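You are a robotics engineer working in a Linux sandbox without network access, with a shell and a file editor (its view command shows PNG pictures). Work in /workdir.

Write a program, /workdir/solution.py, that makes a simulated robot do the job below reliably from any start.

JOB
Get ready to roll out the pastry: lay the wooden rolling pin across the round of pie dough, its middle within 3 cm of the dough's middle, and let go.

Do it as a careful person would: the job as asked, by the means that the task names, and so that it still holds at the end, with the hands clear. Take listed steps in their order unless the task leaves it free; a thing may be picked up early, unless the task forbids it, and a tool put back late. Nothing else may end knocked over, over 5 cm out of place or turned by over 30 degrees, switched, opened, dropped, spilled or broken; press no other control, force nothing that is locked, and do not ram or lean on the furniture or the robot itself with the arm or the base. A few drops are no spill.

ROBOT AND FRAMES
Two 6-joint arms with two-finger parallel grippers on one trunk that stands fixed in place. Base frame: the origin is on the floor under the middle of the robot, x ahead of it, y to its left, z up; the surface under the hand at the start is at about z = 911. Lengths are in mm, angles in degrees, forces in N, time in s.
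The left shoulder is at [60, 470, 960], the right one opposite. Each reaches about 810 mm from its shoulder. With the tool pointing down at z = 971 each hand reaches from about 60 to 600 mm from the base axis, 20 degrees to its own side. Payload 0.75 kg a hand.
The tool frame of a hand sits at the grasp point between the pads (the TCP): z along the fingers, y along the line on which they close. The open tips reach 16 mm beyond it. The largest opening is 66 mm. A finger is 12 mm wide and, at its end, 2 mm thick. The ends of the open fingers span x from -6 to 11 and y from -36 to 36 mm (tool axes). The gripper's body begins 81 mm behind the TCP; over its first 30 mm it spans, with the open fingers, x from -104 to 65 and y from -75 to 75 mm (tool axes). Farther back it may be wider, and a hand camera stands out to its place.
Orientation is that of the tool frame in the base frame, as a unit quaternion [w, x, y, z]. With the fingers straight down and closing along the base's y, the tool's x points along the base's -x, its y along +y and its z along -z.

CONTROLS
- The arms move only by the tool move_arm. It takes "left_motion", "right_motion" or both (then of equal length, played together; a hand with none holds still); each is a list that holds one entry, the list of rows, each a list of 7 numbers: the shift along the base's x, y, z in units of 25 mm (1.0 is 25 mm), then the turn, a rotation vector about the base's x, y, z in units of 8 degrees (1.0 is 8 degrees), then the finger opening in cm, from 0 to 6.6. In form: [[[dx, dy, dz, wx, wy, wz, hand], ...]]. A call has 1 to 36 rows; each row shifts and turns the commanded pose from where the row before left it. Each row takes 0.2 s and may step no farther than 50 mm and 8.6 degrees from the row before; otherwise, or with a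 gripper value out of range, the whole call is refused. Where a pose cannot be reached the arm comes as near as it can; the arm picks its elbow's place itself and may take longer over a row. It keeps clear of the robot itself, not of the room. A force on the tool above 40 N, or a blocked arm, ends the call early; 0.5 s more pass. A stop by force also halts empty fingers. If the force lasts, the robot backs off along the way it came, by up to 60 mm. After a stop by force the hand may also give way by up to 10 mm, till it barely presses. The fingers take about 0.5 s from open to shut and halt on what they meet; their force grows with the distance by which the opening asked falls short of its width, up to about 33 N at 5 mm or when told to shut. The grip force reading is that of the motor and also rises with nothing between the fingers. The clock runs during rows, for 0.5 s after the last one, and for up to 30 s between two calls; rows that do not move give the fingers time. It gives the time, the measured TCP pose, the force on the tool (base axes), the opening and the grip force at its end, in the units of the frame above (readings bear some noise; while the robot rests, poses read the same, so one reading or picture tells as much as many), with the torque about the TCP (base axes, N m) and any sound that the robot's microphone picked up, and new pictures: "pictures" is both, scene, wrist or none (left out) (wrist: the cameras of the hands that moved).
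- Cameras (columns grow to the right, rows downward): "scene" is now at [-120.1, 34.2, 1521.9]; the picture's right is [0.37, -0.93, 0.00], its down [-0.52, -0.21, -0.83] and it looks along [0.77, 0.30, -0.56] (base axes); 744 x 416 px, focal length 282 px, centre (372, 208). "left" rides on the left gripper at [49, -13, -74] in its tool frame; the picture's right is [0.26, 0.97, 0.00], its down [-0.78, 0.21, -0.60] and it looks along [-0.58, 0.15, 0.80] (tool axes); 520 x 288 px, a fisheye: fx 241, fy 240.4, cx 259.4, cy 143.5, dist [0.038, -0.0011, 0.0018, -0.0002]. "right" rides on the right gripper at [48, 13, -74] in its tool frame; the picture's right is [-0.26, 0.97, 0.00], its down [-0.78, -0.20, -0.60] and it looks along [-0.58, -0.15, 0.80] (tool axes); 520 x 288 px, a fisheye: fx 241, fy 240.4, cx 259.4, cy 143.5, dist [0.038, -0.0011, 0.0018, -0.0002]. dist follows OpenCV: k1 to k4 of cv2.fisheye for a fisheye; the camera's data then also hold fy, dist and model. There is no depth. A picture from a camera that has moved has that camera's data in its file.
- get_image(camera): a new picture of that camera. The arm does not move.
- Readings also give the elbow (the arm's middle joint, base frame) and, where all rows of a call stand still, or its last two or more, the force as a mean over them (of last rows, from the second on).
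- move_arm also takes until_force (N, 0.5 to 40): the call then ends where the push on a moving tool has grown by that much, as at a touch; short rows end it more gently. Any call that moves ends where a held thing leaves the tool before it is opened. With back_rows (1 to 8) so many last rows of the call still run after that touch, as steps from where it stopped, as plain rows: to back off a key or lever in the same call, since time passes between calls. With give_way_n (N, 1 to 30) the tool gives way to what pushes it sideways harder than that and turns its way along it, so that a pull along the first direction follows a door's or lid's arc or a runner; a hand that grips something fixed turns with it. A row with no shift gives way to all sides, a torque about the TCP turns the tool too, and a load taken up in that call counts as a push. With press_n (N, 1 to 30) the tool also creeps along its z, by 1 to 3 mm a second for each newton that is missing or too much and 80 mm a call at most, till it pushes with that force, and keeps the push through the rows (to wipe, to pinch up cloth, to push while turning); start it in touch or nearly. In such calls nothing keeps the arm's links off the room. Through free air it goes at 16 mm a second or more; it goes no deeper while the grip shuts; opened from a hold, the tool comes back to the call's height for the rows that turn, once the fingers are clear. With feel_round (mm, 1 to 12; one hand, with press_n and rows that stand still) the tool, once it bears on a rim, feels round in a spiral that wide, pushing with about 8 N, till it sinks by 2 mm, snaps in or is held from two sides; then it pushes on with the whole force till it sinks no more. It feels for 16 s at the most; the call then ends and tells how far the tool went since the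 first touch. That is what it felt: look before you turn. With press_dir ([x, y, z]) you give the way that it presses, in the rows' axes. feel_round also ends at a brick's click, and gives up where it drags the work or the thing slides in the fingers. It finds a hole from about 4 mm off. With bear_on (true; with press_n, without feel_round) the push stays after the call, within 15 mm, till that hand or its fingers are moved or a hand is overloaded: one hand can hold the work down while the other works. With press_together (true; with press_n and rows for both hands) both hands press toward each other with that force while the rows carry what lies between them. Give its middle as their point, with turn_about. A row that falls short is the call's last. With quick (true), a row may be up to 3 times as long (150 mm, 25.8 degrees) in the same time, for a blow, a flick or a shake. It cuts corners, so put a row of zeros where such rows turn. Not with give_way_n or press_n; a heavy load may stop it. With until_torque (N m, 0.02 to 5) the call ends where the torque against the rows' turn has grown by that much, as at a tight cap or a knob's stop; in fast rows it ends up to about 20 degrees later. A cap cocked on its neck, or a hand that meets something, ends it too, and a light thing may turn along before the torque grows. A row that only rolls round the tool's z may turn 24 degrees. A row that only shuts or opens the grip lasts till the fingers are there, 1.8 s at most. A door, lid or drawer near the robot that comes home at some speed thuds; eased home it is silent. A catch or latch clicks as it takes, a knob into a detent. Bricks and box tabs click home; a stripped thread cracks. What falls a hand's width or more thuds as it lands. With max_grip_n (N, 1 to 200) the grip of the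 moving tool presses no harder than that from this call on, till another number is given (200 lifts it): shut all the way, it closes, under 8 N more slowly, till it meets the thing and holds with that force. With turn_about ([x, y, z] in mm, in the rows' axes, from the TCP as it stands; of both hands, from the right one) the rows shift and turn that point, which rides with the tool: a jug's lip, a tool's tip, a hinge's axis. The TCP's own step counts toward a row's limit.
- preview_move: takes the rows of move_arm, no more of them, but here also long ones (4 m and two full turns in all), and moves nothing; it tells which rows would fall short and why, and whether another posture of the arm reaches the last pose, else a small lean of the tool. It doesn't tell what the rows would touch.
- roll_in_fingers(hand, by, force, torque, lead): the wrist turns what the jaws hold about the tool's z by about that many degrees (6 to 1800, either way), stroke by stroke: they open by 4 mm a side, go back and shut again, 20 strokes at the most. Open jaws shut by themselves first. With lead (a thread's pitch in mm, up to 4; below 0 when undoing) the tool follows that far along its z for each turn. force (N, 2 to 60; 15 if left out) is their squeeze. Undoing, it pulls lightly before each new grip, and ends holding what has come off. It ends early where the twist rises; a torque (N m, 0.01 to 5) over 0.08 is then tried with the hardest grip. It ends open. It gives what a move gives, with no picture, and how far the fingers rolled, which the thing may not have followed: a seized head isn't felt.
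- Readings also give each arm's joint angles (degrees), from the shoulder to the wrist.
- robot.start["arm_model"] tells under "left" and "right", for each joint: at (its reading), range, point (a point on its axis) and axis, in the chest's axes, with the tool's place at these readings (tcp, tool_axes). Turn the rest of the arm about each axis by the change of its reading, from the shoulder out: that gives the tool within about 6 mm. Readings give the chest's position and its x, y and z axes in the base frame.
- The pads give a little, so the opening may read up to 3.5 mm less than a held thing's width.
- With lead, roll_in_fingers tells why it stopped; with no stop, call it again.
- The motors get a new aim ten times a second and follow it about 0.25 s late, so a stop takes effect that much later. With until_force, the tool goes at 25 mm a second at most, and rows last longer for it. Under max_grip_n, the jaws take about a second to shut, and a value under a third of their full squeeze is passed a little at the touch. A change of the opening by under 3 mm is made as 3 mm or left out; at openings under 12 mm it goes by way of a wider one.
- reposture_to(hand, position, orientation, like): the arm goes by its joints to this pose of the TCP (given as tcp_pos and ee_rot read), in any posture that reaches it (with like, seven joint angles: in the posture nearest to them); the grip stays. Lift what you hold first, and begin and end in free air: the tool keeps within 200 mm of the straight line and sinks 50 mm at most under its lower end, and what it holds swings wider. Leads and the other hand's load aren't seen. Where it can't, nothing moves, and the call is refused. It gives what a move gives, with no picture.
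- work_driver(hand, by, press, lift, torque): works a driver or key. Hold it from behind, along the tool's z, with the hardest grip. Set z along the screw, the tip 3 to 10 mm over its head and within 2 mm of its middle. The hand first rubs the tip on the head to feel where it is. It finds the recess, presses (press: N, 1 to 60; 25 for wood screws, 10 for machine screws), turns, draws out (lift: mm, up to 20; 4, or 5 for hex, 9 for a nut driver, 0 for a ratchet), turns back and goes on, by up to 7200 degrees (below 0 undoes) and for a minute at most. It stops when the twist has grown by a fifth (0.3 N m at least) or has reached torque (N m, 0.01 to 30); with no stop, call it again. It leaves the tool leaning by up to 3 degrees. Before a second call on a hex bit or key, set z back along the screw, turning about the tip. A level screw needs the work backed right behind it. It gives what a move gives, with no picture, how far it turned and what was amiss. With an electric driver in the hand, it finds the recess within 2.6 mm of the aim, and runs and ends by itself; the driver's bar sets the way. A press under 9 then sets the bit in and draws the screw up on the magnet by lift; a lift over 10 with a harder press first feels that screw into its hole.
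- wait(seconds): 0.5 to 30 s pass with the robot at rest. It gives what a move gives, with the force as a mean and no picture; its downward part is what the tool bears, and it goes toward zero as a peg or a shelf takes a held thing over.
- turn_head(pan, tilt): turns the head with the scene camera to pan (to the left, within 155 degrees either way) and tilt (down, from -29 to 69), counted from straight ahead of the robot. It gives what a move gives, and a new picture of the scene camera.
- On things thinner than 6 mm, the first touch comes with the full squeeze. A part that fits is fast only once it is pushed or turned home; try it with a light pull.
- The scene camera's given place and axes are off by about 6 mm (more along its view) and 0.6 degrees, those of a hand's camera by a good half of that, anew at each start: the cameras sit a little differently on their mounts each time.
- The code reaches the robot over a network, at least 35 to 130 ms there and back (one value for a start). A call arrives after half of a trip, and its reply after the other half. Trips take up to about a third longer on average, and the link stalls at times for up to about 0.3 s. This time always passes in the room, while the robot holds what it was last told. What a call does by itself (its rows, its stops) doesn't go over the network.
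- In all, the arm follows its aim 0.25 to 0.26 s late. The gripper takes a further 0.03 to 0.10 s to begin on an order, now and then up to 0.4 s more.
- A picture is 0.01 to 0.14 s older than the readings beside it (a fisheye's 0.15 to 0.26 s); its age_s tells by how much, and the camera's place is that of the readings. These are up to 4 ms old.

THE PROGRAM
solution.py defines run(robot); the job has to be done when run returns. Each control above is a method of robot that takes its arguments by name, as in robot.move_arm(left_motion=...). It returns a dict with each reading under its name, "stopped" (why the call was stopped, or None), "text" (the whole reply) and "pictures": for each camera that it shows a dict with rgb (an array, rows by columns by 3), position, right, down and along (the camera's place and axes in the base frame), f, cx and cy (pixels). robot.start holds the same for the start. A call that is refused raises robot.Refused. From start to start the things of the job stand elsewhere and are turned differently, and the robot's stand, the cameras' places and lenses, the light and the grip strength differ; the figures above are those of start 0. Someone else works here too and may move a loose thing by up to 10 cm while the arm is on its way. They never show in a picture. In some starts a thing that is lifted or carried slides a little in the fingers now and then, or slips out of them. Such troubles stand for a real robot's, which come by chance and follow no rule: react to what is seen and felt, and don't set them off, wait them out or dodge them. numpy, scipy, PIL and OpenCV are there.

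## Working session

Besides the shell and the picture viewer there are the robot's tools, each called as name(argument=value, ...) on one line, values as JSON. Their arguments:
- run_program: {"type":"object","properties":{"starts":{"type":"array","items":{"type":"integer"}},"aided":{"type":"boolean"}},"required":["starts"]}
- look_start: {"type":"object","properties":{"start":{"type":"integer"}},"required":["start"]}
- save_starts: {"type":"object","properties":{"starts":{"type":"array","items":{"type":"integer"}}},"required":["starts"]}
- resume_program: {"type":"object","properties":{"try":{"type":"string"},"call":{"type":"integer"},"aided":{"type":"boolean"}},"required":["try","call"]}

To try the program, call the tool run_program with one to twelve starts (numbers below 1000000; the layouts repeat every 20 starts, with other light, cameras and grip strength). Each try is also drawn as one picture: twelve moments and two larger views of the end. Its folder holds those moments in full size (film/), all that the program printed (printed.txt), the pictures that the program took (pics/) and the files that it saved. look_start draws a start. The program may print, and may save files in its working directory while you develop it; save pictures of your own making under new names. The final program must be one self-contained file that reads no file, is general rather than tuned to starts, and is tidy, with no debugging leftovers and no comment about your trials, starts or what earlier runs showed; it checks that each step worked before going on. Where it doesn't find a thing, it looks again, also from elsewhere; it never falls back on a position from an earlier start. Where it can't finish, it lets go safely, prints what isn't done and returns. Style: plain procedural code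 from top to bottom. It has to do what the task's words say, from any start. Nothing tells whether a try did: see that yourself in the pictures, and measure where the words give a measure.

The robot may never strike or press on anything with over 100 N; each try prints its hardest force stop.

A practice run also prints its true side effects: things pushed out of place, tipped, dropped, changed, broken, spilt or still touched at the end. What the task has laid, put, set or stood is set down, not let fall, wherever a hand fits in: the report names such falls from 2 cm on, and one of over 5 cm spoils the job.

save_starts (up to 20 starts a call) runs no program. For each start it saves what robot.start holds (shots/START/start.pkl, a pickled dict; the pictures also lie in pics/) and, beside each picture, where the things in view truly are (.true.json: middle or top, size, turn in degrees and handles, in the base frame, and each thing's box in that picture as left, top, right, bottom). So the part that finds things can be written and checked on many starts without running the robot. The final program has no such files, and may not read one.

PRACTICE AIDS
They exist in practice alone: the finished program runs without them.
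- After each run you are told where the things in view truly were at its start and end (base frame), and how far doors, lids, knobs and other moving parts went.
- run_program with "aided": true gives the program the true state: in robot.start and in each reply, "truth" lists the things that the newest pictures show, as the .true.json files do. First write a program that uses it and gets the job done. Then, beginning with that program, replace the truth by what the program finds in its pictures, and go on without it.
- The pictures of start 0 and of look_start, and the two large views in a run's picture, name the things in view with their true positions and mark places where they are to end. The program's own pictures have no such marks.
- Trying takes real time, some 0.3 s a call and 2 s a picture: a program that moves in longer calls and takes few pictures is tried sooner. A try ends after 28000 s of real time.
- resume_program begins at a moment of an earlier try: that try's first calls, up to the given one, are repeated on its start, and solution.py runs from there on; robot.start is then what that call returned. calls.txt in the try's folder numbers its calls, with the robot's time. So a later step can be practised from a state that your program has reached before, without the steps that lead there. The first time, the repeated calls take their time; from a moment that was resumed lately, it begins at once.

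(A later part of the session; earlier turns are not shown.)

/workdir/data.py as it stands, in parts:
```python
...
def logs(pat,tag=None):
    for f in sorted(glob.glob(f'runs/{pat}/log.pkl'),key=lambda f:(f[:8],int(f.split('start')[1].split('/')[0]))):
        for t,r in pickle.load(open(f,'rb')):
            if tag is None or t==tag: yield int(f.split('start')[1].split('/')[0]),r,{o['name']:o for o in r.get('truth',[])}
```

View /workdir/pics/z.png

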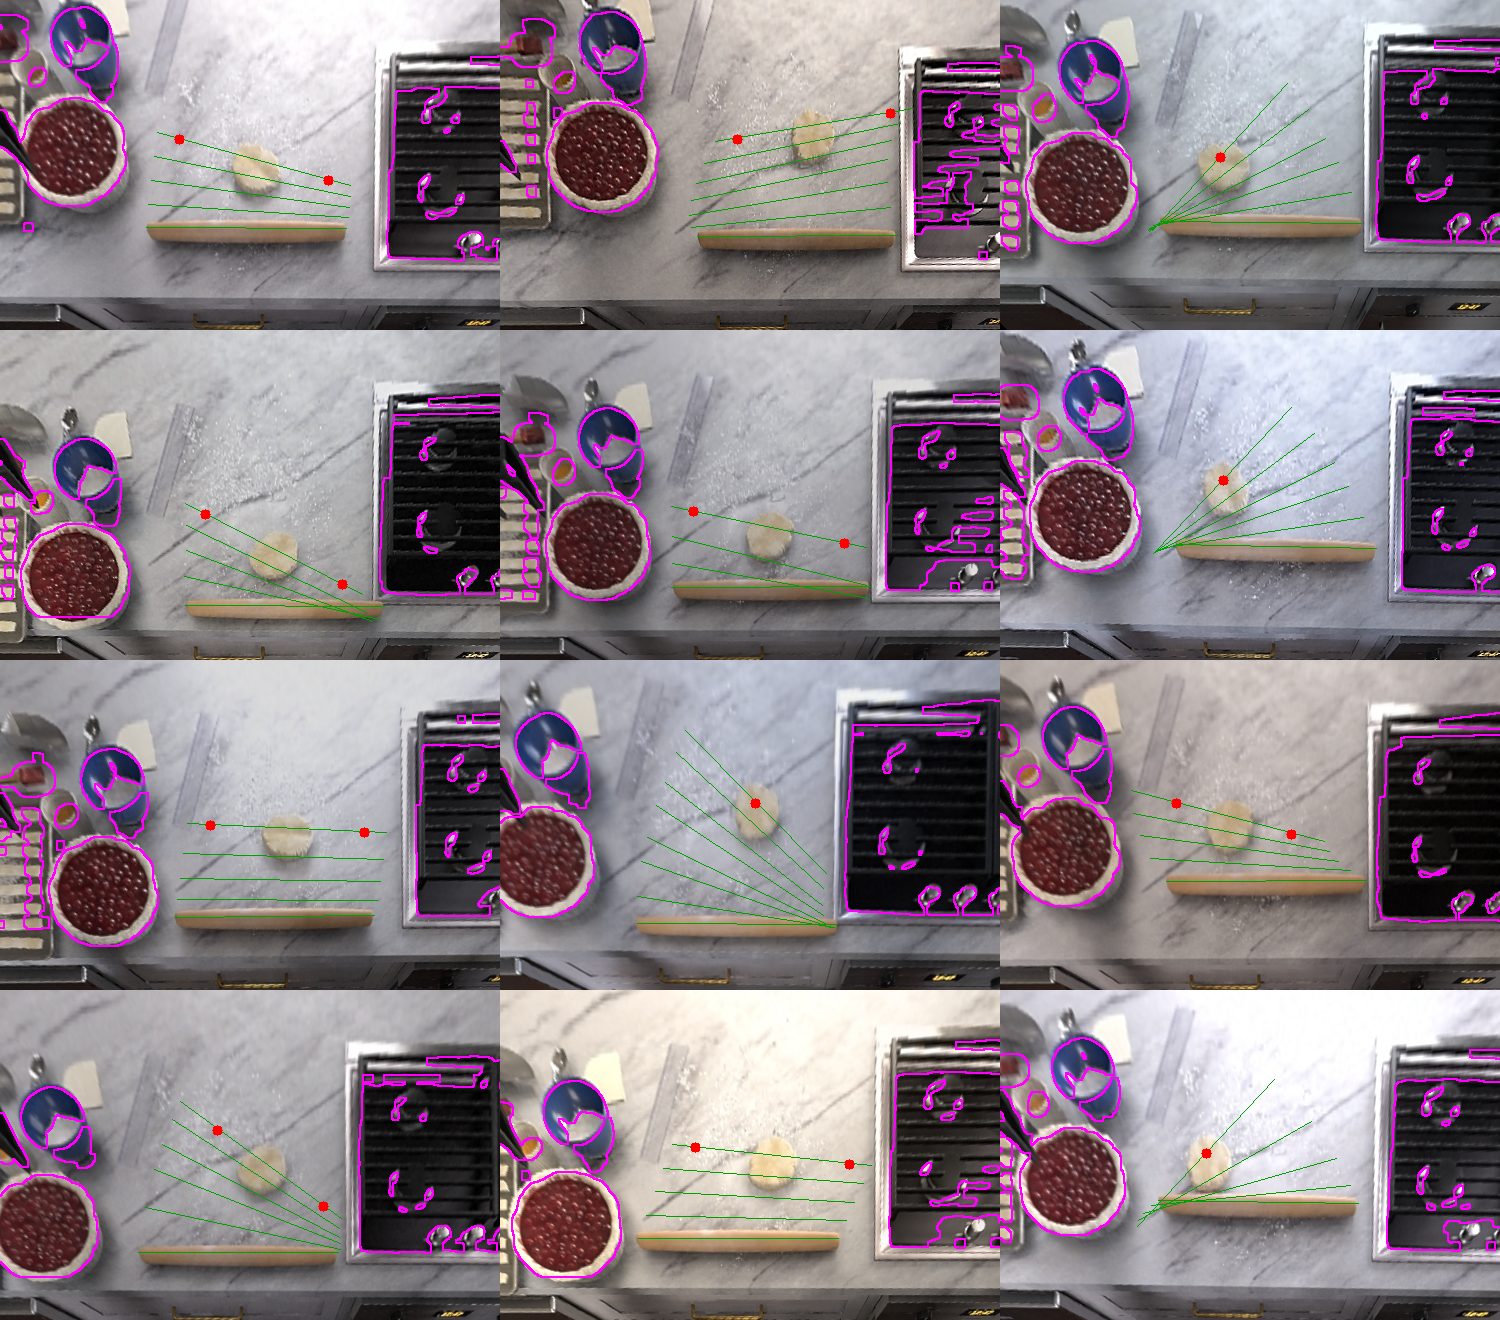

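```bash
cd /workdir && ls && cat p1_see.py
```

```text
data.py
lib_exp.py
mean_left.npy
mean_right.npy
ov.py
ov2.py
p1_see.py
p2_plan.py
pics
runs
sheet.py
shots
solution.py
start0
t1.py
t2.py
t3.py
t4.py
t5.py
t6.py
t7.py
t8.py
"""Lay the rolling pin across the round of pie dough.

The head camera finds the pin, the dough and what stands around them. The pin
is taken near both ends where both arms reach, else by one hand at its balance
point, carried low, lowered till the dough bears it, let go and checked.
Lengths are in mm and angles in degrees, in the base frame.
"""
import itertools

import cv2
import numpy as np
from scipy.ndimage import gaussian_filter, gaussian_filter1d, map_coordinates
from scipy.optimize import least_squares
from scipy.spatial.transform import Rotation

# The things. A "pin" is a dict of its centre, its yaw (towards its left end)
# and its pitch; one that is held also has its roll about its own axis.
COUNTER_Z = 910.5
PIN_HALF = 250.0
PIN_RADIUS = 20.5
DOUGH_RADIUS = 60.0
DOUGH_Z = COUNTER_Z + 11.0
ON_COUNTER_Z = COUNTER_Z + PIN_RADIUS
ON_DOUGH_Z = DOUGH_Z + PIN_RADIUS
CARRY_Z = ON_COUNTER_Z + 40.0
DISHES_TOP_Z = COUNTER_Z + 75.0

# The robot.
SIDE = {"left": 1, "right": -1}
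SHOULDER = {hand: np.array([60.0, 470.0 * side, 960.0]) for hand, side in SIDE.items()}
WRIST = np.array([0.0, 0.0, -200.0])
LONGEST_REACH = 597.0
WIDE_OPEN = 66.0
PAD = np.array([2.5, 0.0, 5.5])
FINGER_OUTLINE = np.array([[-6, 0, -20], [1, 0, 16], [8.7, 2.1, 19.5], [20.8, 7.8, -20]])
HAND_CORNERS = [(0, -45, 0), (0, 45, 0), (0, -75, -81), (0, 75, -81), (65, 0, -74)]
UP = np.array([0.0, 0.0, 1.0])

# The map of the counter.
CELL = 2.5
MAP_X, MAP_Y = np.meshgrid(np.arange(150, 1000, CELL), np.arange(-600, 750, CELL), indexing="ij")


# ---------------------------------------------------------------- seeing

def pin_radius(along):
    """The pin's radius at a distance from its middle: it tapers to the ends."""
    return PIN_RADIUS - 5.2 * np.minimum(np.abs(along) / PIN_HALF, 1) ** 2.7


def pin_axis(pin):
    yaw, pitch = np.radians([pin["yaw"], pin["pitch"]])
    return np.array([np.cos(yaw) * np.cos(pitch), np.sin(yaw) * np.cos(pitch), np.sin(pitch)])


def project(view, points):
    """Pixel (column, row) of each point."""
    axes = np.array([view["right"], view["down"], view["along"]])
    local = (points - view["position"]) @ axes.T
    if view.get("model") == "fisheye":
        aside = np.maximum(np.hypot(local[..., 0], local[..., 1]), 1e-6)
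        angle = np.arctan2(aside, local[..., 2])
        scale = angle * np.polyval([*view["dist"][::-1], 1], angle ** 2) / aside
    else:
        scale = 1 / np.maximum(local[..., 2], 1.0)
    focal = [view["f"], view.get("fy", view["f"])]
    return local[..., :2] * scale[..., None] * focal + [view["cx"] - 0.5, view["cy"] - 0.5]


def sample(image, pixels):
    """The image's values at the pixels; zero outside it."""
    return map_coordinates(image, [pixels[..., 1], pixels[..., 0]], order=1)


def ramp(value, low, high):
    return np.clip((value - low) / (high - low), 0, 1)


def map_points(height):
    return np.dstack([MAP_X, MAP_Y, np.full_like(MAP_X, height)])


def make_view(picture):
    """The picture with its lightness and tints, all relative to the bare counter."""
    rgb = cv2.GaussianBlur(picture["rgb"].astype(np.float32), (0, 0), 0.7) + 8
    pixels = project(picture, map_points(COUNTER_Z)[60:260:4, 160:400:4].reshape(-1, 3))
    counter = np.stack([sample(rgb[..., i], pixels) for i in range(3)], axis=1)
    counter = counter[counter[:, 1] > max(40, 0.5 * np.percentile(counter[:, 1], 95))]
    level = np.median(counter[:, 1]) if len(counter) else 180.0
    counter = counter[counter.max(axis=1) < 258]
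    if len(counter) > 20:
        tint = counter[:, 0] / counter[:, 2]
        grey = counter[tint < np.percentile(tint, 30) + 0.08]
        cast = np.median(grey / grey[:, 1:2], axis=0)
        rgb = np.minimum(rgb / cast, 263 / cast.max())
    red = np.log(rgb[..., 0] / rgb[..., 1])
    yellow = np.log(rgb[..., 1] / rgb[..., 2])
    return dict(picture, red=red, yellow=yellow, warm=red + yellow, light=rgb[..., 1] / level)


def pin_strip(view, pin, along, across):
    """Points in the plane through the pin's axis that faces the camera, and
    the camera's place along that axis and its distance from it."""
    axis = pin_axis(pin)
    to_camera = view["position"] - pin["centre"]
    sideways = np.cross(axis, to_camera)
    distance = np.linalg.norm(sideways)
    points = pin["centre"] + along[:, None, None] * axis + across[:, None] * sideways / distance
    return points, to_camera @ axis, distance


def pin_edges(view, pin, search):
    """Rays to the pin's two long edges, sought that far to each side of its axis."""
    along, across = np.arange(-235, 236, 5.0), np.arange(-search, search, 0.5)
    points, _, distance = pin_strip(view, pin, along, across)
    pixels = project(view, points)
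    light = sample(view["light"], pixels)
    wood = np.minimum(sample(view["warm"], pixels), 2.5 * sample(view["yellow"], pixels))
    wood = np.clip(wood, 0, 0.45) * ramp(light, 0.1, 0.3)
    slope = gaussian_filter1d(wood, 2.0, axis=1, order=1)
    slope[gaussian_filter1d((light == 0) * 1.0, 2.0, axis=1) > 0.01] = 0
    step = np.cumsum(wood - 0.1, axis=1)
    width = across[None, :] - across[:, None]
    edges = []
    for row, radius in enumerate(pin_radius(along)):
        expected = 2 * radius / np.sqrt(max(1 - (radius / distance) ** 2, 0.2))
        rise, fall = np.sqrt(np.maximum(slope[row], 0)), np.sqrt(np.maximum(-slope[row], 0))
        score = rise[:, None] * fall[None, :] * (step[row][None, :] - step[row][:, None])
        score[np.abs(width / expected - 1) > 0.3] = 0
        first, last = np.unravel_index(score.argmax(), score.shape)
        if score.max() > 0 and min(rise[first], fall[last]) ** 2 > 0.008:
            edges += [points[row, first], points[row, last]]
    rays = np.reshape(edges, (-1, 3)) - view["position"]
    return rays / np.linalg.norm(rays, axis=1, keepdims=True)


def shift_pin(pin, change):
    """The pin moved sideways and up, and turned in yaw and pitch."""
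    sideways = np.cross(UP, pin_axis(pin))
    return dict(pin, centre=pin["centre"] + change[0] * sideways + change[1] * UP,
                yaw=pin["yaw"] + change[2], pitch=pin["pitch"] + change[3])


def ray_gaps(view, pin, rays):
    """How far each ray passes outside the pin, and at what distance from the camera."""
    axis = pin_axis(pin)
    to_camera = view["position"] - pin["centre"]
    slant = rays @ axis
    along = (to_camera @ axis - slant * (rays @ to_camera)) / (1 - slant ** 2)
    along = np.clip(along, -PIN_HALF, PIN_HALF)
    nearest = along[..., None] * axis - to_camera
    gap = np.linalg.norm(np.cross(nearest, rays), axis=-1) - pin_radius(along)
    return gap, np.linalg.norm(nearest, axis=-1)


def edge_misfit(change, view, pin, rays, doubt):
    gap, distance = ray_gaps(view, shift_pin(pin, change), rays)
    return np.r_[gap / distance * view["f"], change / doubt]


def slide_to_ends(view, pin):
    """The pin slid along its axis to match those of its ends that can be seen."""
    along = np.arange(-400, 400.5, 1.0)
    points, foot, distance = pin_strip(view, pin, along, np.arange(-6, 7, 3.0))
    pixels = project(view, points)
    wood = 2 * ramp(sample(view["warm"], pixels), 0.08, 0.32) - 1
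    wood = (wood * ramp(sample(view["light"], pixels), 0.3, 0.5)).mean(axis=1)
    wood[np.abs(along - foot) > 1.8 * distance] = 0
    perspective = distance / (distance + np.array([-11.0, 11.0]))
    low = min(foot + (-PIN_HALF - foot) * perspective)
    high = max(foot + (PIN_HALF - foot) * perspective)
    slides = np.arange(-130, 130.1, 0.5)
    total = np.cumsum(wood)
    score = np.interp(high + slides, along + 0.5, total) - np.interp(low + slides, along + 0.5, total)
    best = (gaussian_filter1d(score, 4.0) - 0.08 * np.abs(slides)).argmax()
    return dict(pin, centre=pin["centre"] + slides[best] * pin_axis(pin))


def fit_pin(view, guess, doubt):
    """Fit the pin's shape to the picture, near a guess that may be off by
    doubt (sideways, height, yaw, pitch). None where no pin is there."""
    change = np.zeros(4)
    for search, tolerance in ((75, 3.0), (40, 1.0), (34, 0.7)):
        rays = pin_edges(view, shift_pin(guess, change), search)
        if len(rays) < 30:
            return None
        for loss in ("soft_l1", "cauchy"):
            fit = least_squares(edge_misfit, change, loss=loss, f_scale=tolerance,
                                args=(view, guess, rays, np.array(doubt)))
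            change = fit.x
        pin = shift_pin(guess, change)
        slid = slide_to_ends(view, pin)
        guess = dict(guess, centre=guess["centre"] + slid["centre"] - pin["centre"])
    matched = np.abs(fit.fun[:-4]) < 2.0
    return slid if matched.sum() >= 30 and matched.mean() > 0.6 else None


def fit_pin_from_head(view, guess):
    """The head camera tells no height, so the guess's height and pitch are kept."""
    return fit_pin(view, guess, (60, 0.01, 20, 0.01))


def find_pin(view, height):
    """Search the whole counter for a long, narrow bar of the colour of wood."""
    pixels = project(view, map_points(height)[::2, ::2])
    red, yellow, light = (sample(view[name], pixels) for name in ("red", "yellow", "light"))
    wood = ramp(red, 0.04, 0.13) * ramp(yellow, 0.05, 0.14) * (red < 0.4) * (light > 0.3)
    x, y = np.mgrid[-54:55, -54:55] * 2 * CELL
    best_score, best = 0.3, None
    for yaw in np.arange(1.0, 180, 2):
        cos, sin = np.cos(np.radians(yaw)), np.sin(np.radians(yaw))
        within, across = np.abs(x * cos + y * sin) < PIN_HALF, np.abs(y * cos - x * sin)
        bar, flanks = within & (across < 20), within & (across > 35) & (across < 60)
        score = cv2.filter2D(wood, -1, bar / bar.sum() - flanks / flanks.sum(),
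                             borderType=cv2.BORDER_CONSTANT)
        if score.max() > best_score:
            row, column = np.unravel_index(score.argmax(), score.shape)
            centre = np.array([MAP_X[2 * row, 0], MAP_Y[0, 2 * column], height])
            best_score, best = score.max(), {"centre": centre, "yaw": yaw, "pitch": 0.0}
    return best and fit_pin_from_head(view, best)


def behind_pin(view, pin, points, margin):
    rays = points - view["position"]
    return ray_gaps(view, pin, rays / np.linalg.norm(rays, axis=-1, keepdims=True))[0] < margin


def find_dough(view, pin):
    """The middle of the pale yellow disc that has bare counter around it, or
    None. What the pin or the dark arms hide counts neither way."""
    points = map_points(DOUGH_Z)
    pixels = project(view, points)
    red, yellow, light = (sample(view[name], pixels) for name in ("red", "yellow", "light"))
    visible = (light > 0.45) & ~behind_pin(view, pin, points, 3)
    pale = ramp(yellow, 0.03, 0.11) * (red < 0.16) * (yellow < 0.4)
    evidence = (2 * pale - 1) * visible
    radius = np.hypot(*np.mgrid[-36:37, -36:37]) * CELL
    disc = np.tanh((DOUGH_RADIUS - radius) / 8) * (radius < 88)
    inner, outer = np.maximum(disc, 0), np.minimum(disc, 0)
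    filled = cv2.filter2D(evidence, -1, inner / inner.sum(), borderType=cv2.BORDER_CONSTANT)
    free = cv2.filter2D(evidence, -1, outer / inner.sum(), borderType=cv2.BORDER_CONSTANT)
    score = gaussian_filter(filled + free, 1.5) * (filled > 0.15) * (free > 0.15)
    best = np.unravel_index(score.argmax(), score.shape)
    return points[best] if score[best] > 0.55 else None


def grow(mask, distance):
    return cv2.distanceTransform((~mask).astype(np.uint8), cv2.DIST_L2, 5) * CELL <= distance


def without_specks(mask):
    return cv2.morphologyEx(mask.astype(np.uint8), cv2.MORPH_OPEN, np.ones((7, 7), np.uint8)) > 0


def find_obstacles(view, pin, dough):
    """Maps of the coloured things (the dishes) and the dark ones (the hob)."""
    points = map_points(COUNTER_Z + 40)
    pixels = project(view, points)
    red, warm, light = (gaussian_filter(sample(view[name], pixels), 1.5)
                        for name in ("red", "warm", "light"))
    other = ~behind_pin(view, pin, points, 10)
    other &= np.hypot(MAP_X - dough[0], MAP_Y - dough[1]) > DOUGH_RADIUS + 60
    pie_with_crust = grow(without_specks(other & (red > 0.4) & (MAP_X > 280)), 26)
    coloured = without_specks(other & (np.abs(warm) > 0.22) & (MAP_X > 300))
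    dark = without_specks(other & (light < 0.4) & (MAP_X > 300))
    return pie_with_crust | coloured, dark


def finger_contrast(view, position, rotation, opening, shifts):
    """How sharply the fingers' outline shows for each shift of it in the tool's axes."""
    image = cv2.GaussianBlur(np.log(view["rgb"].mean(axis=2) + 20), (0, 0), 1.2)
    contrast = np.zeros(len(shifts))
    for side in (-1, 1):
        corners = (FINGER_OUTLINE + [0, opening / 2, 0]) * [1, side, 1]
        for first, last, count in zip(corners, corners[1:], (12, 4, 12)):
            edge = np.linspace(first, last, 2 * count + 1)[1::2] + shifts[:, None]
            pixels = project(view, position + edge @ rotation.as_matrix().T)
            way = pixels[:, -1:] - pixels[:, :1]
            out = 2 * side * way[..., ::-1] * [1, -1] / np.linalg.norm(way, axis=-1, keepdims=True)
            step = sample(image, pixels + out) - sample(image, pixels - out)
            contrast += np.tanh(2 * step).sum(axis=1)
    return contrast


def camera_mount_error(view, position, rotation, opening):
    """How far a hand camera sits from its given place (tool axes), told by
    where the open fingers appear in its picture."""
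    grid = np.array(list(itertools.product(range(-7, 8), repeat=3)))
    shift = np.zeros(3)
    for spacing in (1.5, 0.25):
        shifts = shift + spacing * grid
        score = finger_contrast(view, position, rotation, opening, shifts)
        shift = shifts[(score - 0.02 * (shifts ** 2).sum(axis=1)).argmax()]
    return -shift
```

```bash
cd /workdir && cat p2_plan.py && cat lib_exp.py data.py sheet.py t8.py
```

```text
# -------------------------------------------------------------- planning

def hand_pose(grip, pin):
    """Position and rotation of the tool for a grip on a pin. The grip tells
    the hand, its place along the pin, its lean towards its own end, and what
    its readings differ by. The pin's yaw and roll may be arrays."""
    frame = Rotation.from_euler("ZX", np.stack([pin["yaw"], pin["roll"]], axis=-1), degrees=True)
    facing = 90 + 90 * SIDE[grip["hand"]]
    rotation = frame * Rotation.from_euler("ZY", [facing, 180 - grip["lean"]], degrees=True)
    rotation = rotation * grip.get("turn", Rotation.identity())
    place = pin["centre"] + frame.apply([grip["along"], 0, 0]) + grip.get("shift", 0)
    return place - rotation.apply(PAD), rotation


def clearance_map(obstacles):
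    return cv2.distanceTransform((~obstacles).astype(np.uint8), cv2.DIST_L2, 5) * CELL


def clearance(room, points):
    cells = [(points[..., 0] - MAP_X[0, 0]) / CELL, (points[..., 1] - MAP_Y[0, 0]) / CELL]
    return map_coordinates(room, cells, order=1, mode="nearest")


def pin_clearance(room, centre, yaw):
    """Free room around a level pin; takes arrays of centres and yaws."""
    along = np.linspace(-240, 240, 17)
    axis = np.stack([np.cos(np.radians(yaw)), np.sin(np.radians(yaw))], axis=-1)
    points = centre[..., None, :2] + along[:, None] * axis[..., None, :]
    return (clearance(room, points) - pin_radius(along)).min(axis=-1)


def excess(value, limit, unit):
    return (np.maximum(value - limit, 0) / unit) ** 2


def hand_cost(room, grip, pin):
    """Grows as the arm stretches out and as the hand comes near the dishes."""
    position, rotation = hand_pose(grip, pin)
    wrist = position + rotation.apply(WRIST) + 35 * UP
    reach = np.linalg.norm(wrist - SHOULDER[grip["hand"]], axis=-1)
    cost = excess(reach, 525, 15) + np.where(reach > LONGEST_REACH, np.inf, 0)
    for corner in HAND_CORNERS:
        point = position + rotation.apply(corner)
        cost = cost + (point[..., 2] < DISHES_TOP_Z) * excess(-clearance(room, point), -20, 4)
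    return cost


def laying_options(room, pin, dough, hands):
    """All the ways the pin could lie on the dough, and the cost of each."""
    turns, rolls = (a.ravel() for a in np.meshgrid(np.arange(-90, 91, 3.0), np.arange(-40, 41, 5.0)))
    yaws = np.clip(pin["yaw"] + turns, 15, 165)
    centre = np.array([dough[0], dough[1], ON_DOUGH_Z])
    free = pin_clearance(room, centre, yaws)
    cost = ((yaws - pin["yaw"]) / 25) ** 2 + (rolls / (20 if hands == 2 else 12)) ** 2
    cost = cost + excess(-free, -45, 6) + np.where(free < 0, np.inf, 0)
    return {"centre": centre, "yaw": yaws, "pitch": 0.0, "roll": rolls}, cost


def plan_grips(room, pin, dough):
    """The grips, and the roll to take the pin with, that suit both the
    picking up and the laying down. None where the arms cannot do both."""
    best_cost, best = np.inf, None
    for hands in (("left", "right"), ("left",), ("right",)):
        goals, goal_cost = laying_options(room, pin, dough, len(hands))
        places = (135, 165, 195) if len(hands) == 2 else (0,)
        choices = [[{"hand": hand, "along": place * SIDE[hand], "lean": lean}
                    for place in places for lean in (0, 10, 20, 28)] for hand in hands]
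        laying = [np.array([hand_cost(room, grip, goals) + (grip["lean"] / 18) ** 2 for grip in grips])
                  for grips in choices]
        for roll in np.arange(-30, 31, 10.0):
            lying = dict(pin, yaw=np.array([pin["yaw"]]), roll=np.array([roll]))
            costs = [cost + np.array([hand_cost(room, grip, lying) for grip in grips])
                     for grips, cost in zip(choices, laying)]
            total = goal_cost + (roll / 4) ** 2 + 14 * (len(hands) == 1)
            total = total + sum(cost.min(axis=0) for cost in costs)
            goal = total.argmin()
            if total[goal] < best_cost:
                best_cost = total[goal]
                best = [grips[cost[:, goal].argmin()] for grips, cost in zip(choices, costs)], roll
    return best


def plan_goal(room, grips, pin, dough):
    """How the held pin is best laid on the dough; None if these grips cannot."""
    goals, cost = laying_options(room, pin, dough, len(grips))
    cost = cost + sum(hand_cost(room, grip, goals) for grip in grips)
    best = cost.argmin()
    if np.isinf(cost[best]):
        return None
    return dict(goals, yaw=goals["yaw"][best], roll=goals["roll"][best])


def plan_path(room, pin, goal):
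    """Poses on a bent way to above the goal that keeps the pin's ends off
    everything: low if there is such a way, else over the dishes."""
    first, last = (np.array([*p["centre"][:2], p["yaw"], p["roll"]]) for p in (pin, goal))
    aside = np.arange(-60, 61, 20)
    bends = np.array(list(itertools.product(aside, aside, np.arange(-21, 22, 7), [0])))
    share = np.linspace(0, 1, 25)[:, None]
    ways = first + (last - first) * share + 4 * share * (1 - share) * bends[:, None]
    free = pin_clearance(room, ways[..., :2], ways[..., 2])
    lengths = np.linalg.norm(np.diff(ways * [1, 1, 3, 3], axis=1), axis=2).cumsum(axis=1)
    best = (excess(-free, -45, 1).mean(axis=1) + lengths[:, -1]).argmin()
    low = free[best].min() > min(15, free[best, 0] - 3, free[best, -1] - 3)
    height = max(CARRY_Z, pin["centre"][2] + 25) if low else DISHES_TOP_Z + 45
    stops = np.linspace(0, 24, 2 + int(lengths[best, -1] // 60)).round().astype(int)
    return [{"centre": np.array([x, y, height]), "yaw": yaw, "pitch": 0.0, "roll": roll}
            for x, y, yaw, roll in ways[best, stops]]


import numpy as np, pickle
from scipy.spatial.transform import Rotation as Rot
np.set_printoptions(precision=1,suppress=True,linewidth=200)
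def pose(r,h):
    q=r[h+'_ee_rot']
    return np.array(r[h+'_tcp_pos'],float),Rot.from_quat([q[1],q[2],q[3],q[0]])
def thing(r,n):
    t=r.get('truth') or []
    if isinstance(t,dict): t=t.get('things',[])
    for o in t:
        if o['name']==n: return o
def show(tag,r,h):
    p,R=pose(r,h)
    M=R.as_matrix()
    print(tag,'t',r['time_s'],'p',p,'z',np.round(M[:,2],3).tolist(),'y',np.round(M[:,1],3).tolist(),'F',r[h+'_contact_force'],'M',r[h+'_moment'],'open',r[h+'_opening'],r[h+'_gripper_force'],'q',r[h+'_joint angles'],'stop',r['stopped'])
    a=thing(r,'rolling pin');b=thing(r,'pie dough')
    if a: print('      pin',a['centre'],a.get('yaw'),a.get('tilt'),a.get('foot_top_z'))
    if b: print('      dough',b['centre'],b.get('top_z'))
def rows(p0,R0,p1,R1,op,step=30,turn=8,still=0):
    d=p1-p0;w=(R1*R0.inv()).as_rotvec(degrees=True)
    n=int(max(1,np.ceil(np.linalg.norm(d)/step),np.ceil(np.linalg.norm(w)/turn)))
    return [[*(d/n/25),*(w/n/8),op/10]]*n+[[0,0,0,0,0,0,op/10]]*still
def down(yaw):
    return Rot.from_euler('z',yaw,degrees=True)*Rot.from_matrix(np.diag([-1.,1,-1]))
SH={'left':np.array([60,470,960.]),'right':np.array([60,-470,960.])}
def tool(psi,al,be):
    return Rot.from_euler('z',psi,degrees=True)*Rot.from_euler('x',be,degrees=True)*Rot.from_euler('y',-al,degrees=True)*down(0)
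def reach(h,p,R): return np.linalg.norm(p-200*R.as_matrix()[:,2]-SH[h])
CMD={};OFF={}
def go(robot,tag,T,op,pic='scene',step=20,still=1,**k):
    n=1;D={}
    for h,(p,R) in T.items():
        o=OFF.setdefault(h,np.zeros(6))
        p=p+o[:3];R=Rot.from_rotvec(o[3:],degrees=True)*R
        d=p-CMD[h][0];w=(R*CMD[h][1].inv()).as_rotvec(degrees=True)
        D[h]=(d,w);CMD[h]=(p,R)
        n=int(max(n,np.ceil(np.linalg.norm(d)/step),np.ceil(np.linalg.norm(w)/min(8,step/3))))
    m={h+'_motion':[[[float(v) for v in (*(d/n/25),*(w/n/8),op/10)]]*n+[[0,0,0,0,0,0,op/10]]*still] for h,(d,w) in D.items()}
    r=robot.move_arm(**m,pictures=pic,**k)
    for h,(p,R) in T.items():
        pm,Rm=pose(r,h)
        print(tag,h,'err',pm-p,(Rm*R.inv()).as_rotvec(degrees=True),'off',OFF[h],'reach %.0f'%reach(h,pm,Rm),'p',pm,'F',r[h+'_contact_force'],'M',r[h+'_moment'],r[h+'_opening'],r[h+'_gripper_force'],r['stopped'])
        if r['stopped']: CMD[h]=(pm,Rm)
    a=thing(r,'rolling pin');b=thing(r,'pie dough')
    if a: print('      pin',a['centre'],a.get('yaw'),a.get('tilt'),a.get('foot_top_z'),'dough',b and b['centre'])
    return r
def servo(robot,tag,T,op,n=2,**k):
    r=go(robot,tag,T,op,**k)
    for i in range(n):
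        for h,(p,R) in T.items():
            pm,Rm=pose(r,h)
            OFF[h]+=0.8*np.r_[p-pm,(R*Rm.inv()).as_rotvec(degrees=True)]
        r=go(robot,tag+'+',T,op,**k)
    return r
import pickle,json,glob,numpy as np
np.set_printoptions(precision=1,suppress=True,linewidth=200)
def shots():
    for s in sorted(int(p.split('/')[1]) for p in glob.glob('shots/*')):
        d=pickle.load(open(f'shots/{s}/start.pkl','rb'));T={}
        for c in('scene','left','right'):
            for o in json.load(open(f'shots/{s}/pics/000_{c}.true.json'))['things']: T[o['name']]=o
        yield s,d,T
def logs(pat,tag=None):
    for f in sorted(glob.glob(f'runs/{pat}/log.pkl'),key=lambda f:(f[:8],int(f.split('start')[1].split('/')[0]))):
        for t,r in pickle.load(open(f,'rb')):
            if tag is None or t==tag: yield int(f.split('start')[1].split('/')[0]),r,{o['name']:o for o in r.get('truth',[])}
import sys,glob
from PIL import Image,ImageDraw
def sheet(files,out,cols=3,crop=None,scale=1):
    ims=[]
    for f in files:
        im=Image.open(f).convert('RGB')
        if crop: im=im.crop(crop)
        im=im.resize((int(im.width*scale),int(im.height*scale)),Image.LANCZOS)
        ImageDraw.Draw(im).text((2,2),f[-34:],fill=(0,255,0));ims.append(im)
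    w=max(i.width for i in ims);h=max(i.height for i in ims)
    W=Image.new('RGB',(w*cols,h*((len(ims)+cols-1)//cols)))
    for i,im in enumerate(ims): W.paste(im,(i%cols*w,i//cols*h))
    W.save(out)
from data import *
exec(open('p1_see.py').read()+open('p2_plan.py').read())
import time
from PIL import Image
def draw(v,obs,p,d,path,goal,grips):
    px=project(v,map_points(945));im=cv2.remap(v['rgb'],px[...,0].astype('f4'),px[...,1].astype('f4'),1)
    e=cv2.morphologyEx(obs.astype('u1'),cv2.MORPH_GRADIENT,np.ones((3,3),'u1'))>0;im[e]=(255,0,255)
    q=lambda P:(int((P[1]-MAP_Y[0,0])/CELL),int((P[0]-MAP_X[0,0])/CELL))
    for w in path:
        u=pin_axis(w)*250;cv2.line(im,q(w['centre']-u),q(w['centre']+u),(0,160,0),1)
    for g in grips: cv2.circle(im,q(hand_pose(g,goal)[0]),5,(255,0,0),-1)
    return im[::-1,::-1][10:,:500]
out=[]
for s,r,T in logs('006*','park'):
    v=make_view(r['pictures']['scene']);p=find_pin(v,931);d=find_dough(v,p)
    a,b=find_obstacles(v,p,d);room=clearance_map(a|b);t=time.time()
    pl=plan_grips(room,p,d)
    if pl is None: print(s,'none');continue
    grips,roll=pl;p['roll']=roll;goal=plan_goal(room,grips,p,d);path=plan_path(room,p,goal)
    W=lambda g,p:round(np.linalg.norm(hand_pose(g,p)[0]+hand_pose(g,p)[1].apply(WRIST)+35*UP-SHOULDER[g['hand']]))
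    print(s,[(g['hand'],g['along'],g['lean'],W(g,p),W(g,goal)) for g in grips],roll,'goal yaw %.0f roll %.0f'%(goal['yaw'],goal['roll']),'z',path[0]['centre'][2],[round(float(pin_clearance(room,w['centre'],np.array([w['yaw']]))[0])) for w in path],'%.2fs'%(time.time()-t))
    out.append(draw(v,a|b,p,d,path,goal,grips))
Image.fromarray(np.vstack([np.hstack(out[i:i+3]) for i in range(0,len(out)-2,3)])).save('pics/z.png')
```

View /workdir/start0/pics/000_scene.png

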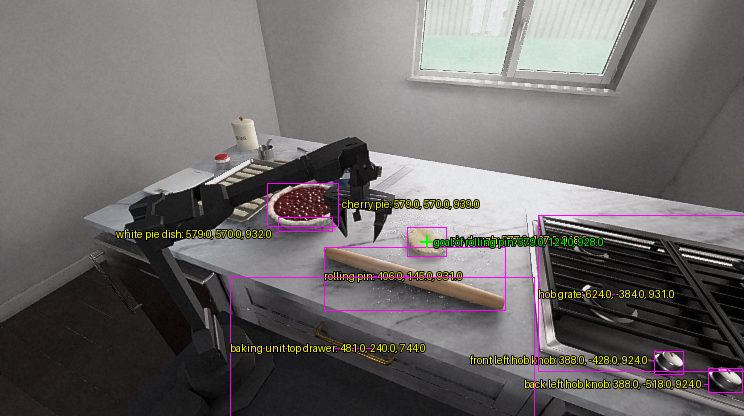

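```bash
cd /workdir && tail -n 60 solution.py; cat t7.py; ls runs | head -40; python -c "
from data import *
for s,r,T in logs('006*','hover'):
    print(r['text']); print({k:v for k,v in r.items() if k not in('pictures','text','truth')}); print(r['pictures']['left'].keys()); print(T['rolling pin'], T.get('pie dough')); break
"
```

```text
    a=thing(r,'rolling pin');b=thing(r,'pie dough')
    if a: print('      pin',a['centre'],a.get('yaw'),a.get('tilt'),a.get('foot_top_z'))
    if b: print('      dough',b['centre'],b.get('top_z'))
def rows(p0,R0,p1,R1,op,step=30,turn=8,still=0):
    d=p1-p0;w=(R1*R0.inv()).as_rotvec(degrees=True)
    n=int(max(1,np.ceil(np.linalg.norm(d)/step),np.ceil(np.linalg.norm(w)/turn)))
    return [[*(d/n/25),*(w/n/8),op/10]]*n+[[0,0,0,0,0,0,op/10]]*still
def down(yaw):
    return Rot.from_euler('z',yaw,degrees=True)*Rot.from_matrix(np.diag([-1.,1,-1]))
SH={'left':np.array([60,470,960.]),'right':np.array([60,-470,960.])}
def tool(psi,al,be):
    return Rot.from_euler('z',psi,degrees=True)*Rot.from_euler('x',be,degrees=True)*Rot.from_euler('y',-al,degrees=True)*down(0)
def reach(h,p,R): return np.linalg.norm(p-200*R.as_matrix()[:,2]-SH[h])
CMD={};OFF={}
def go(robot,tag,T,op,pic='scene',step=20,still=1,**k):
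    n=1;D={}
    for h,(p,R) in T.items():
        o=OFF.setdefault(h,np.zeros(6))
        p=p+o[:3];R=Rot.from_rotvec(o[3:],degrees=True)*R
        d=p-CMD[h][0];w=(R*CMD[h][1].inv()).as_rotvec(degrees=True)
        D[h]=(d,w);CMD[h]=(p,R)
        n=int(max(n,np.ceil(np.linalg.norm(d)/step),np.ceil(np.linalg.norm(w)/min(8,step/3))))
    m={h+'_motion':[[[float(v) for v in (*(d/n/25),*(w/n/8),op/10)]]*n+[[0,0,0,0,0,0,op/10]]*still] for h,(d,w) in D.items()}
    r=robot.move_arm(**m,pictures=pic,**k)
    for h,(p,R) in T.items():
        pm,Rm=pose(r,h)
        print(tag,h,'err',pm-p,(Rm*R.inv()).as_rotvec(degrees=True),'off',OFF[h],'reach %.0f'%reach(h,pm,Rm),'p',pm,'F',r[h+'_contact_force'],'M',r[h+'_moment'],r[h+'_opening'],r[h+'_gripper_force'],r['stopped'])
        if r['stopped']: CMD[h]=(pm,Rm)
    a=thing(r,'rolling pin');b=thing(r,'pie dough')
    if a: print('      pin',a['centre'],a.get('yaw'),a.get('tilt'),a.get('foot_top_z'),'dough',b and b['centre'])
    return r
def servo(robot,tag,T,op,n=2,**k):
    r=go(robot,tag,T,op,**k)
    for i in range(n):
        for h,(p,R) in T.items():
            pm,Rm=pose(r,h)
            OFF[h]+=0.8*np.r_[p-pm,(R*Rm.inv()).as_rotvec(degrees=True)]
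        r=go(robot,tag+'+',T,op,**k)
    return r
def run(robot):
    global print
    print=lambda *a:None
    r=robot.start;log=[]
    for h in SH: CMD[h]=pose(r,h)
    go(robot,'park',{'left':(np.array([300,470,1158.]),down(0)),'right':(np.array([300,-470,1158.]),down(0))},66,step=45,pic='none')
    r=robot.turn_head(pan=6,tilt=45);log.append(('park',r))
    pin=np.array(thing(r,'rolling pin')['centre']);psi=thing(r,'rolling pin')['yaw']%180
    al=[0,15,28][int(pin[0])%3]
    G={'left':(170,1,al),'right':(-170,0,al)}
    def T(c,psi,be,back=5,up=0):
        out={}
        for h,(s,flip,al) in G.items():
            R=tool(psi+180*flip,al,-be if flip else be)
            out[h]=(np.array(c,float)+s*np.array([np.cos(np.radians(psi)),np.sin(np.radians(psi)),0])-back*R.as_matrix()[:,2]+[0,0,up],R)
        return out
    r=go(robot,'above',T(pin,psi,0,up=140),66,step=40);log.append(('high',r))
    pin=np.array(thing(r,'rolling pin')['centre']);psi=thing(r,'rolling pin')['yaw']%180
    go(robot,'above',T(pin,psi,0,up=100),66,step=40,pic='none')
    r=go(robot,'above',T(pin,psi,0,up=50),66,step=20,pic='both',still=2);log.append(('hover',r))
    pickle.dump([(t,dict(x)) for t,x in log],open('log.pkl','wb'))
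from data import *
from p1_see import *
from lib_exp import pose
from PIL import Image
out=[]
rng=np.random.default_rng(0)
for s,r,T in logs('006*','hover'):
    for h in SIDE:
        p,R=pose(r,h);v=make_view(r['pictures'][h]);e=camera_mount_error(v,p,R,r[h+'_opening']);v['position']=v['position']+R.apply(e)
        c=np.array(T['rolling pin']['centre']);res=[]
        for k in range(4):
            g={'centre':c+(k>0)*rng.normal(size=3)*[14,8,3],'yaw':90.,'pitch':0.}
            f=fit_pin(v,g,(30,15,8,8))
            if f is None: print('fail');continue
            u=pin_axis(f);q=c+[0,170*SIDE[h],0];d=f['centre']-q;d-=u*(d@u)
            res.append([d[0],d[2],f['yaw']-90,f['pitch'],(f['centre']-g['centre'])[1]])
        print(s,h,e,np.array(res[0]),np.std(res,0))
002_start17
003_start14
004_start1
004_start14
005_start14
006_start20
006_start21
006_start22
006_start23
006_start24
006_start25
006_start26
006_start27
006_start28
006_start29
006_start30
006_start31
time_s: 9.1
left_tcp_pos: [405.5, 318.3, 991.6]
left_ee_rot: [0.088, 0.701, 0.701, -0.1]
left_contact_force: [2.2, 0.4, 7.9]
left_mean force: [2.17, 0.26, 6.72]
left_moment: [0.2, 0.38, -0.12]
left_opening: 65.9
left_gripper_force: 0.2
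left_joint angles: [15.8, 2.3, 0.0, 101.8, 15.7, 73.2, -78.4]
left_elbow: [128.9, 451.1, 1257.0]
right_tcp_pos: [405.5, -27.1, 961.4]
right_ee_rot: [0.071, -0.701, 0.703, 0.093]
right_contact_force: [18.6, 22.3, 3.3]
right_mean force: [18.99, 21.8, 3.0]
right_moment: [-0.36, 0.14, 0.07]
right_opening: 65.9
right_gripper_force: 0.2
right_joint angles: [48.5, 37.8, 0.0, 53.2, 10.3, 80.5, -42.3]
right_elbow: [213.0, -297.0, 1161.1]
left joints allow a turn about the tool's z of: [90.0, -250.0]
right joints allow a turn about the tool's z of: [210.0, -130.0]
chest position: [-0.0, -0.1, 960.0]
chest axes: [[1.0, 0.0, 0.0], [0.0, 1.0, 0.0], [0.0, 0.0, 1.0]]
head pan, tilt: [6.0, 45.1]
{'stopped': None, 'time_s': 9.1, 'left_tcp_pos': [405.5, 318.3, 991.6], 'left_ee_rot': [0.088, 0.701, 0.701, -0.1], 'left_contact_force': [2.2, 0.4, 7.9], 'left_mean force': [2.17, 0.26, 6.72], 'left_moment': [0.2, 0.38, -0.12], 'left_opening': 65.9, 'left_gripper_force': 0.2, 'left_joint angles': [15.8, 2.3, 0.0, 101.8, 15.7, 73.2, -78.4], 'left_elbow': [128.9, 451.1, 1257.0], 'right_tcp_pos': [405.5, -27.1, 961.4], 'right_ee_rot': [0.071, -0.701, 0.703, 0.093], 'right_contact_force': [18.6, 22.3, 3.3], 'right_mean force': [18.99, 21.8, 3.0], 'right_moment': [-0.36, 0.14, 0.07], 'right_opening': 65.9, 'right_gripper_force': 0.2, 'right_joint angles': [48.5, 37.8, 0.0, 53.2, 10.3, 80.5, -42.3], 'right_elbow': [213.0, -297.0, 1161.1], "left joints allow a turn about the tool's z of": [90.0, -250.0], "right joints allow a turn about the tool's z of": [210.0, -130.0], 'chest position': [-0.0, -0.1, 960.0], 'chest axes': [[1.0, 0.0, 0.0], [0.0, 1.0, 0.0], [0.0, 0.0, 1.0]], 'head pan, tilt': [6.0, 45.1]}
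dict_keys(['position', 'right', 'down', 'along', 'f', 'cx', 'cy', 'fy', 'dist', 'model', 'age_s', 'rgb'])
{'name': 'rolling pin', 'centre': [406.0, 145.0, 931.0], 'size': [500.0, 41.0, 41.0], 'yaw': -90.0, 'tilt': 0, 'foot_top_z': [910.0, 951.0]} {'name': 'pie dough', 'centre': [577.0, 127.0, 918.0], 'corners': [[639.0, 157.0, 915.0], [569.0, 186.0, 914.0], [517.0, 113.0, 915.0], [595.0, 69.0, 918.0]], 'top_z': 927.0}
```

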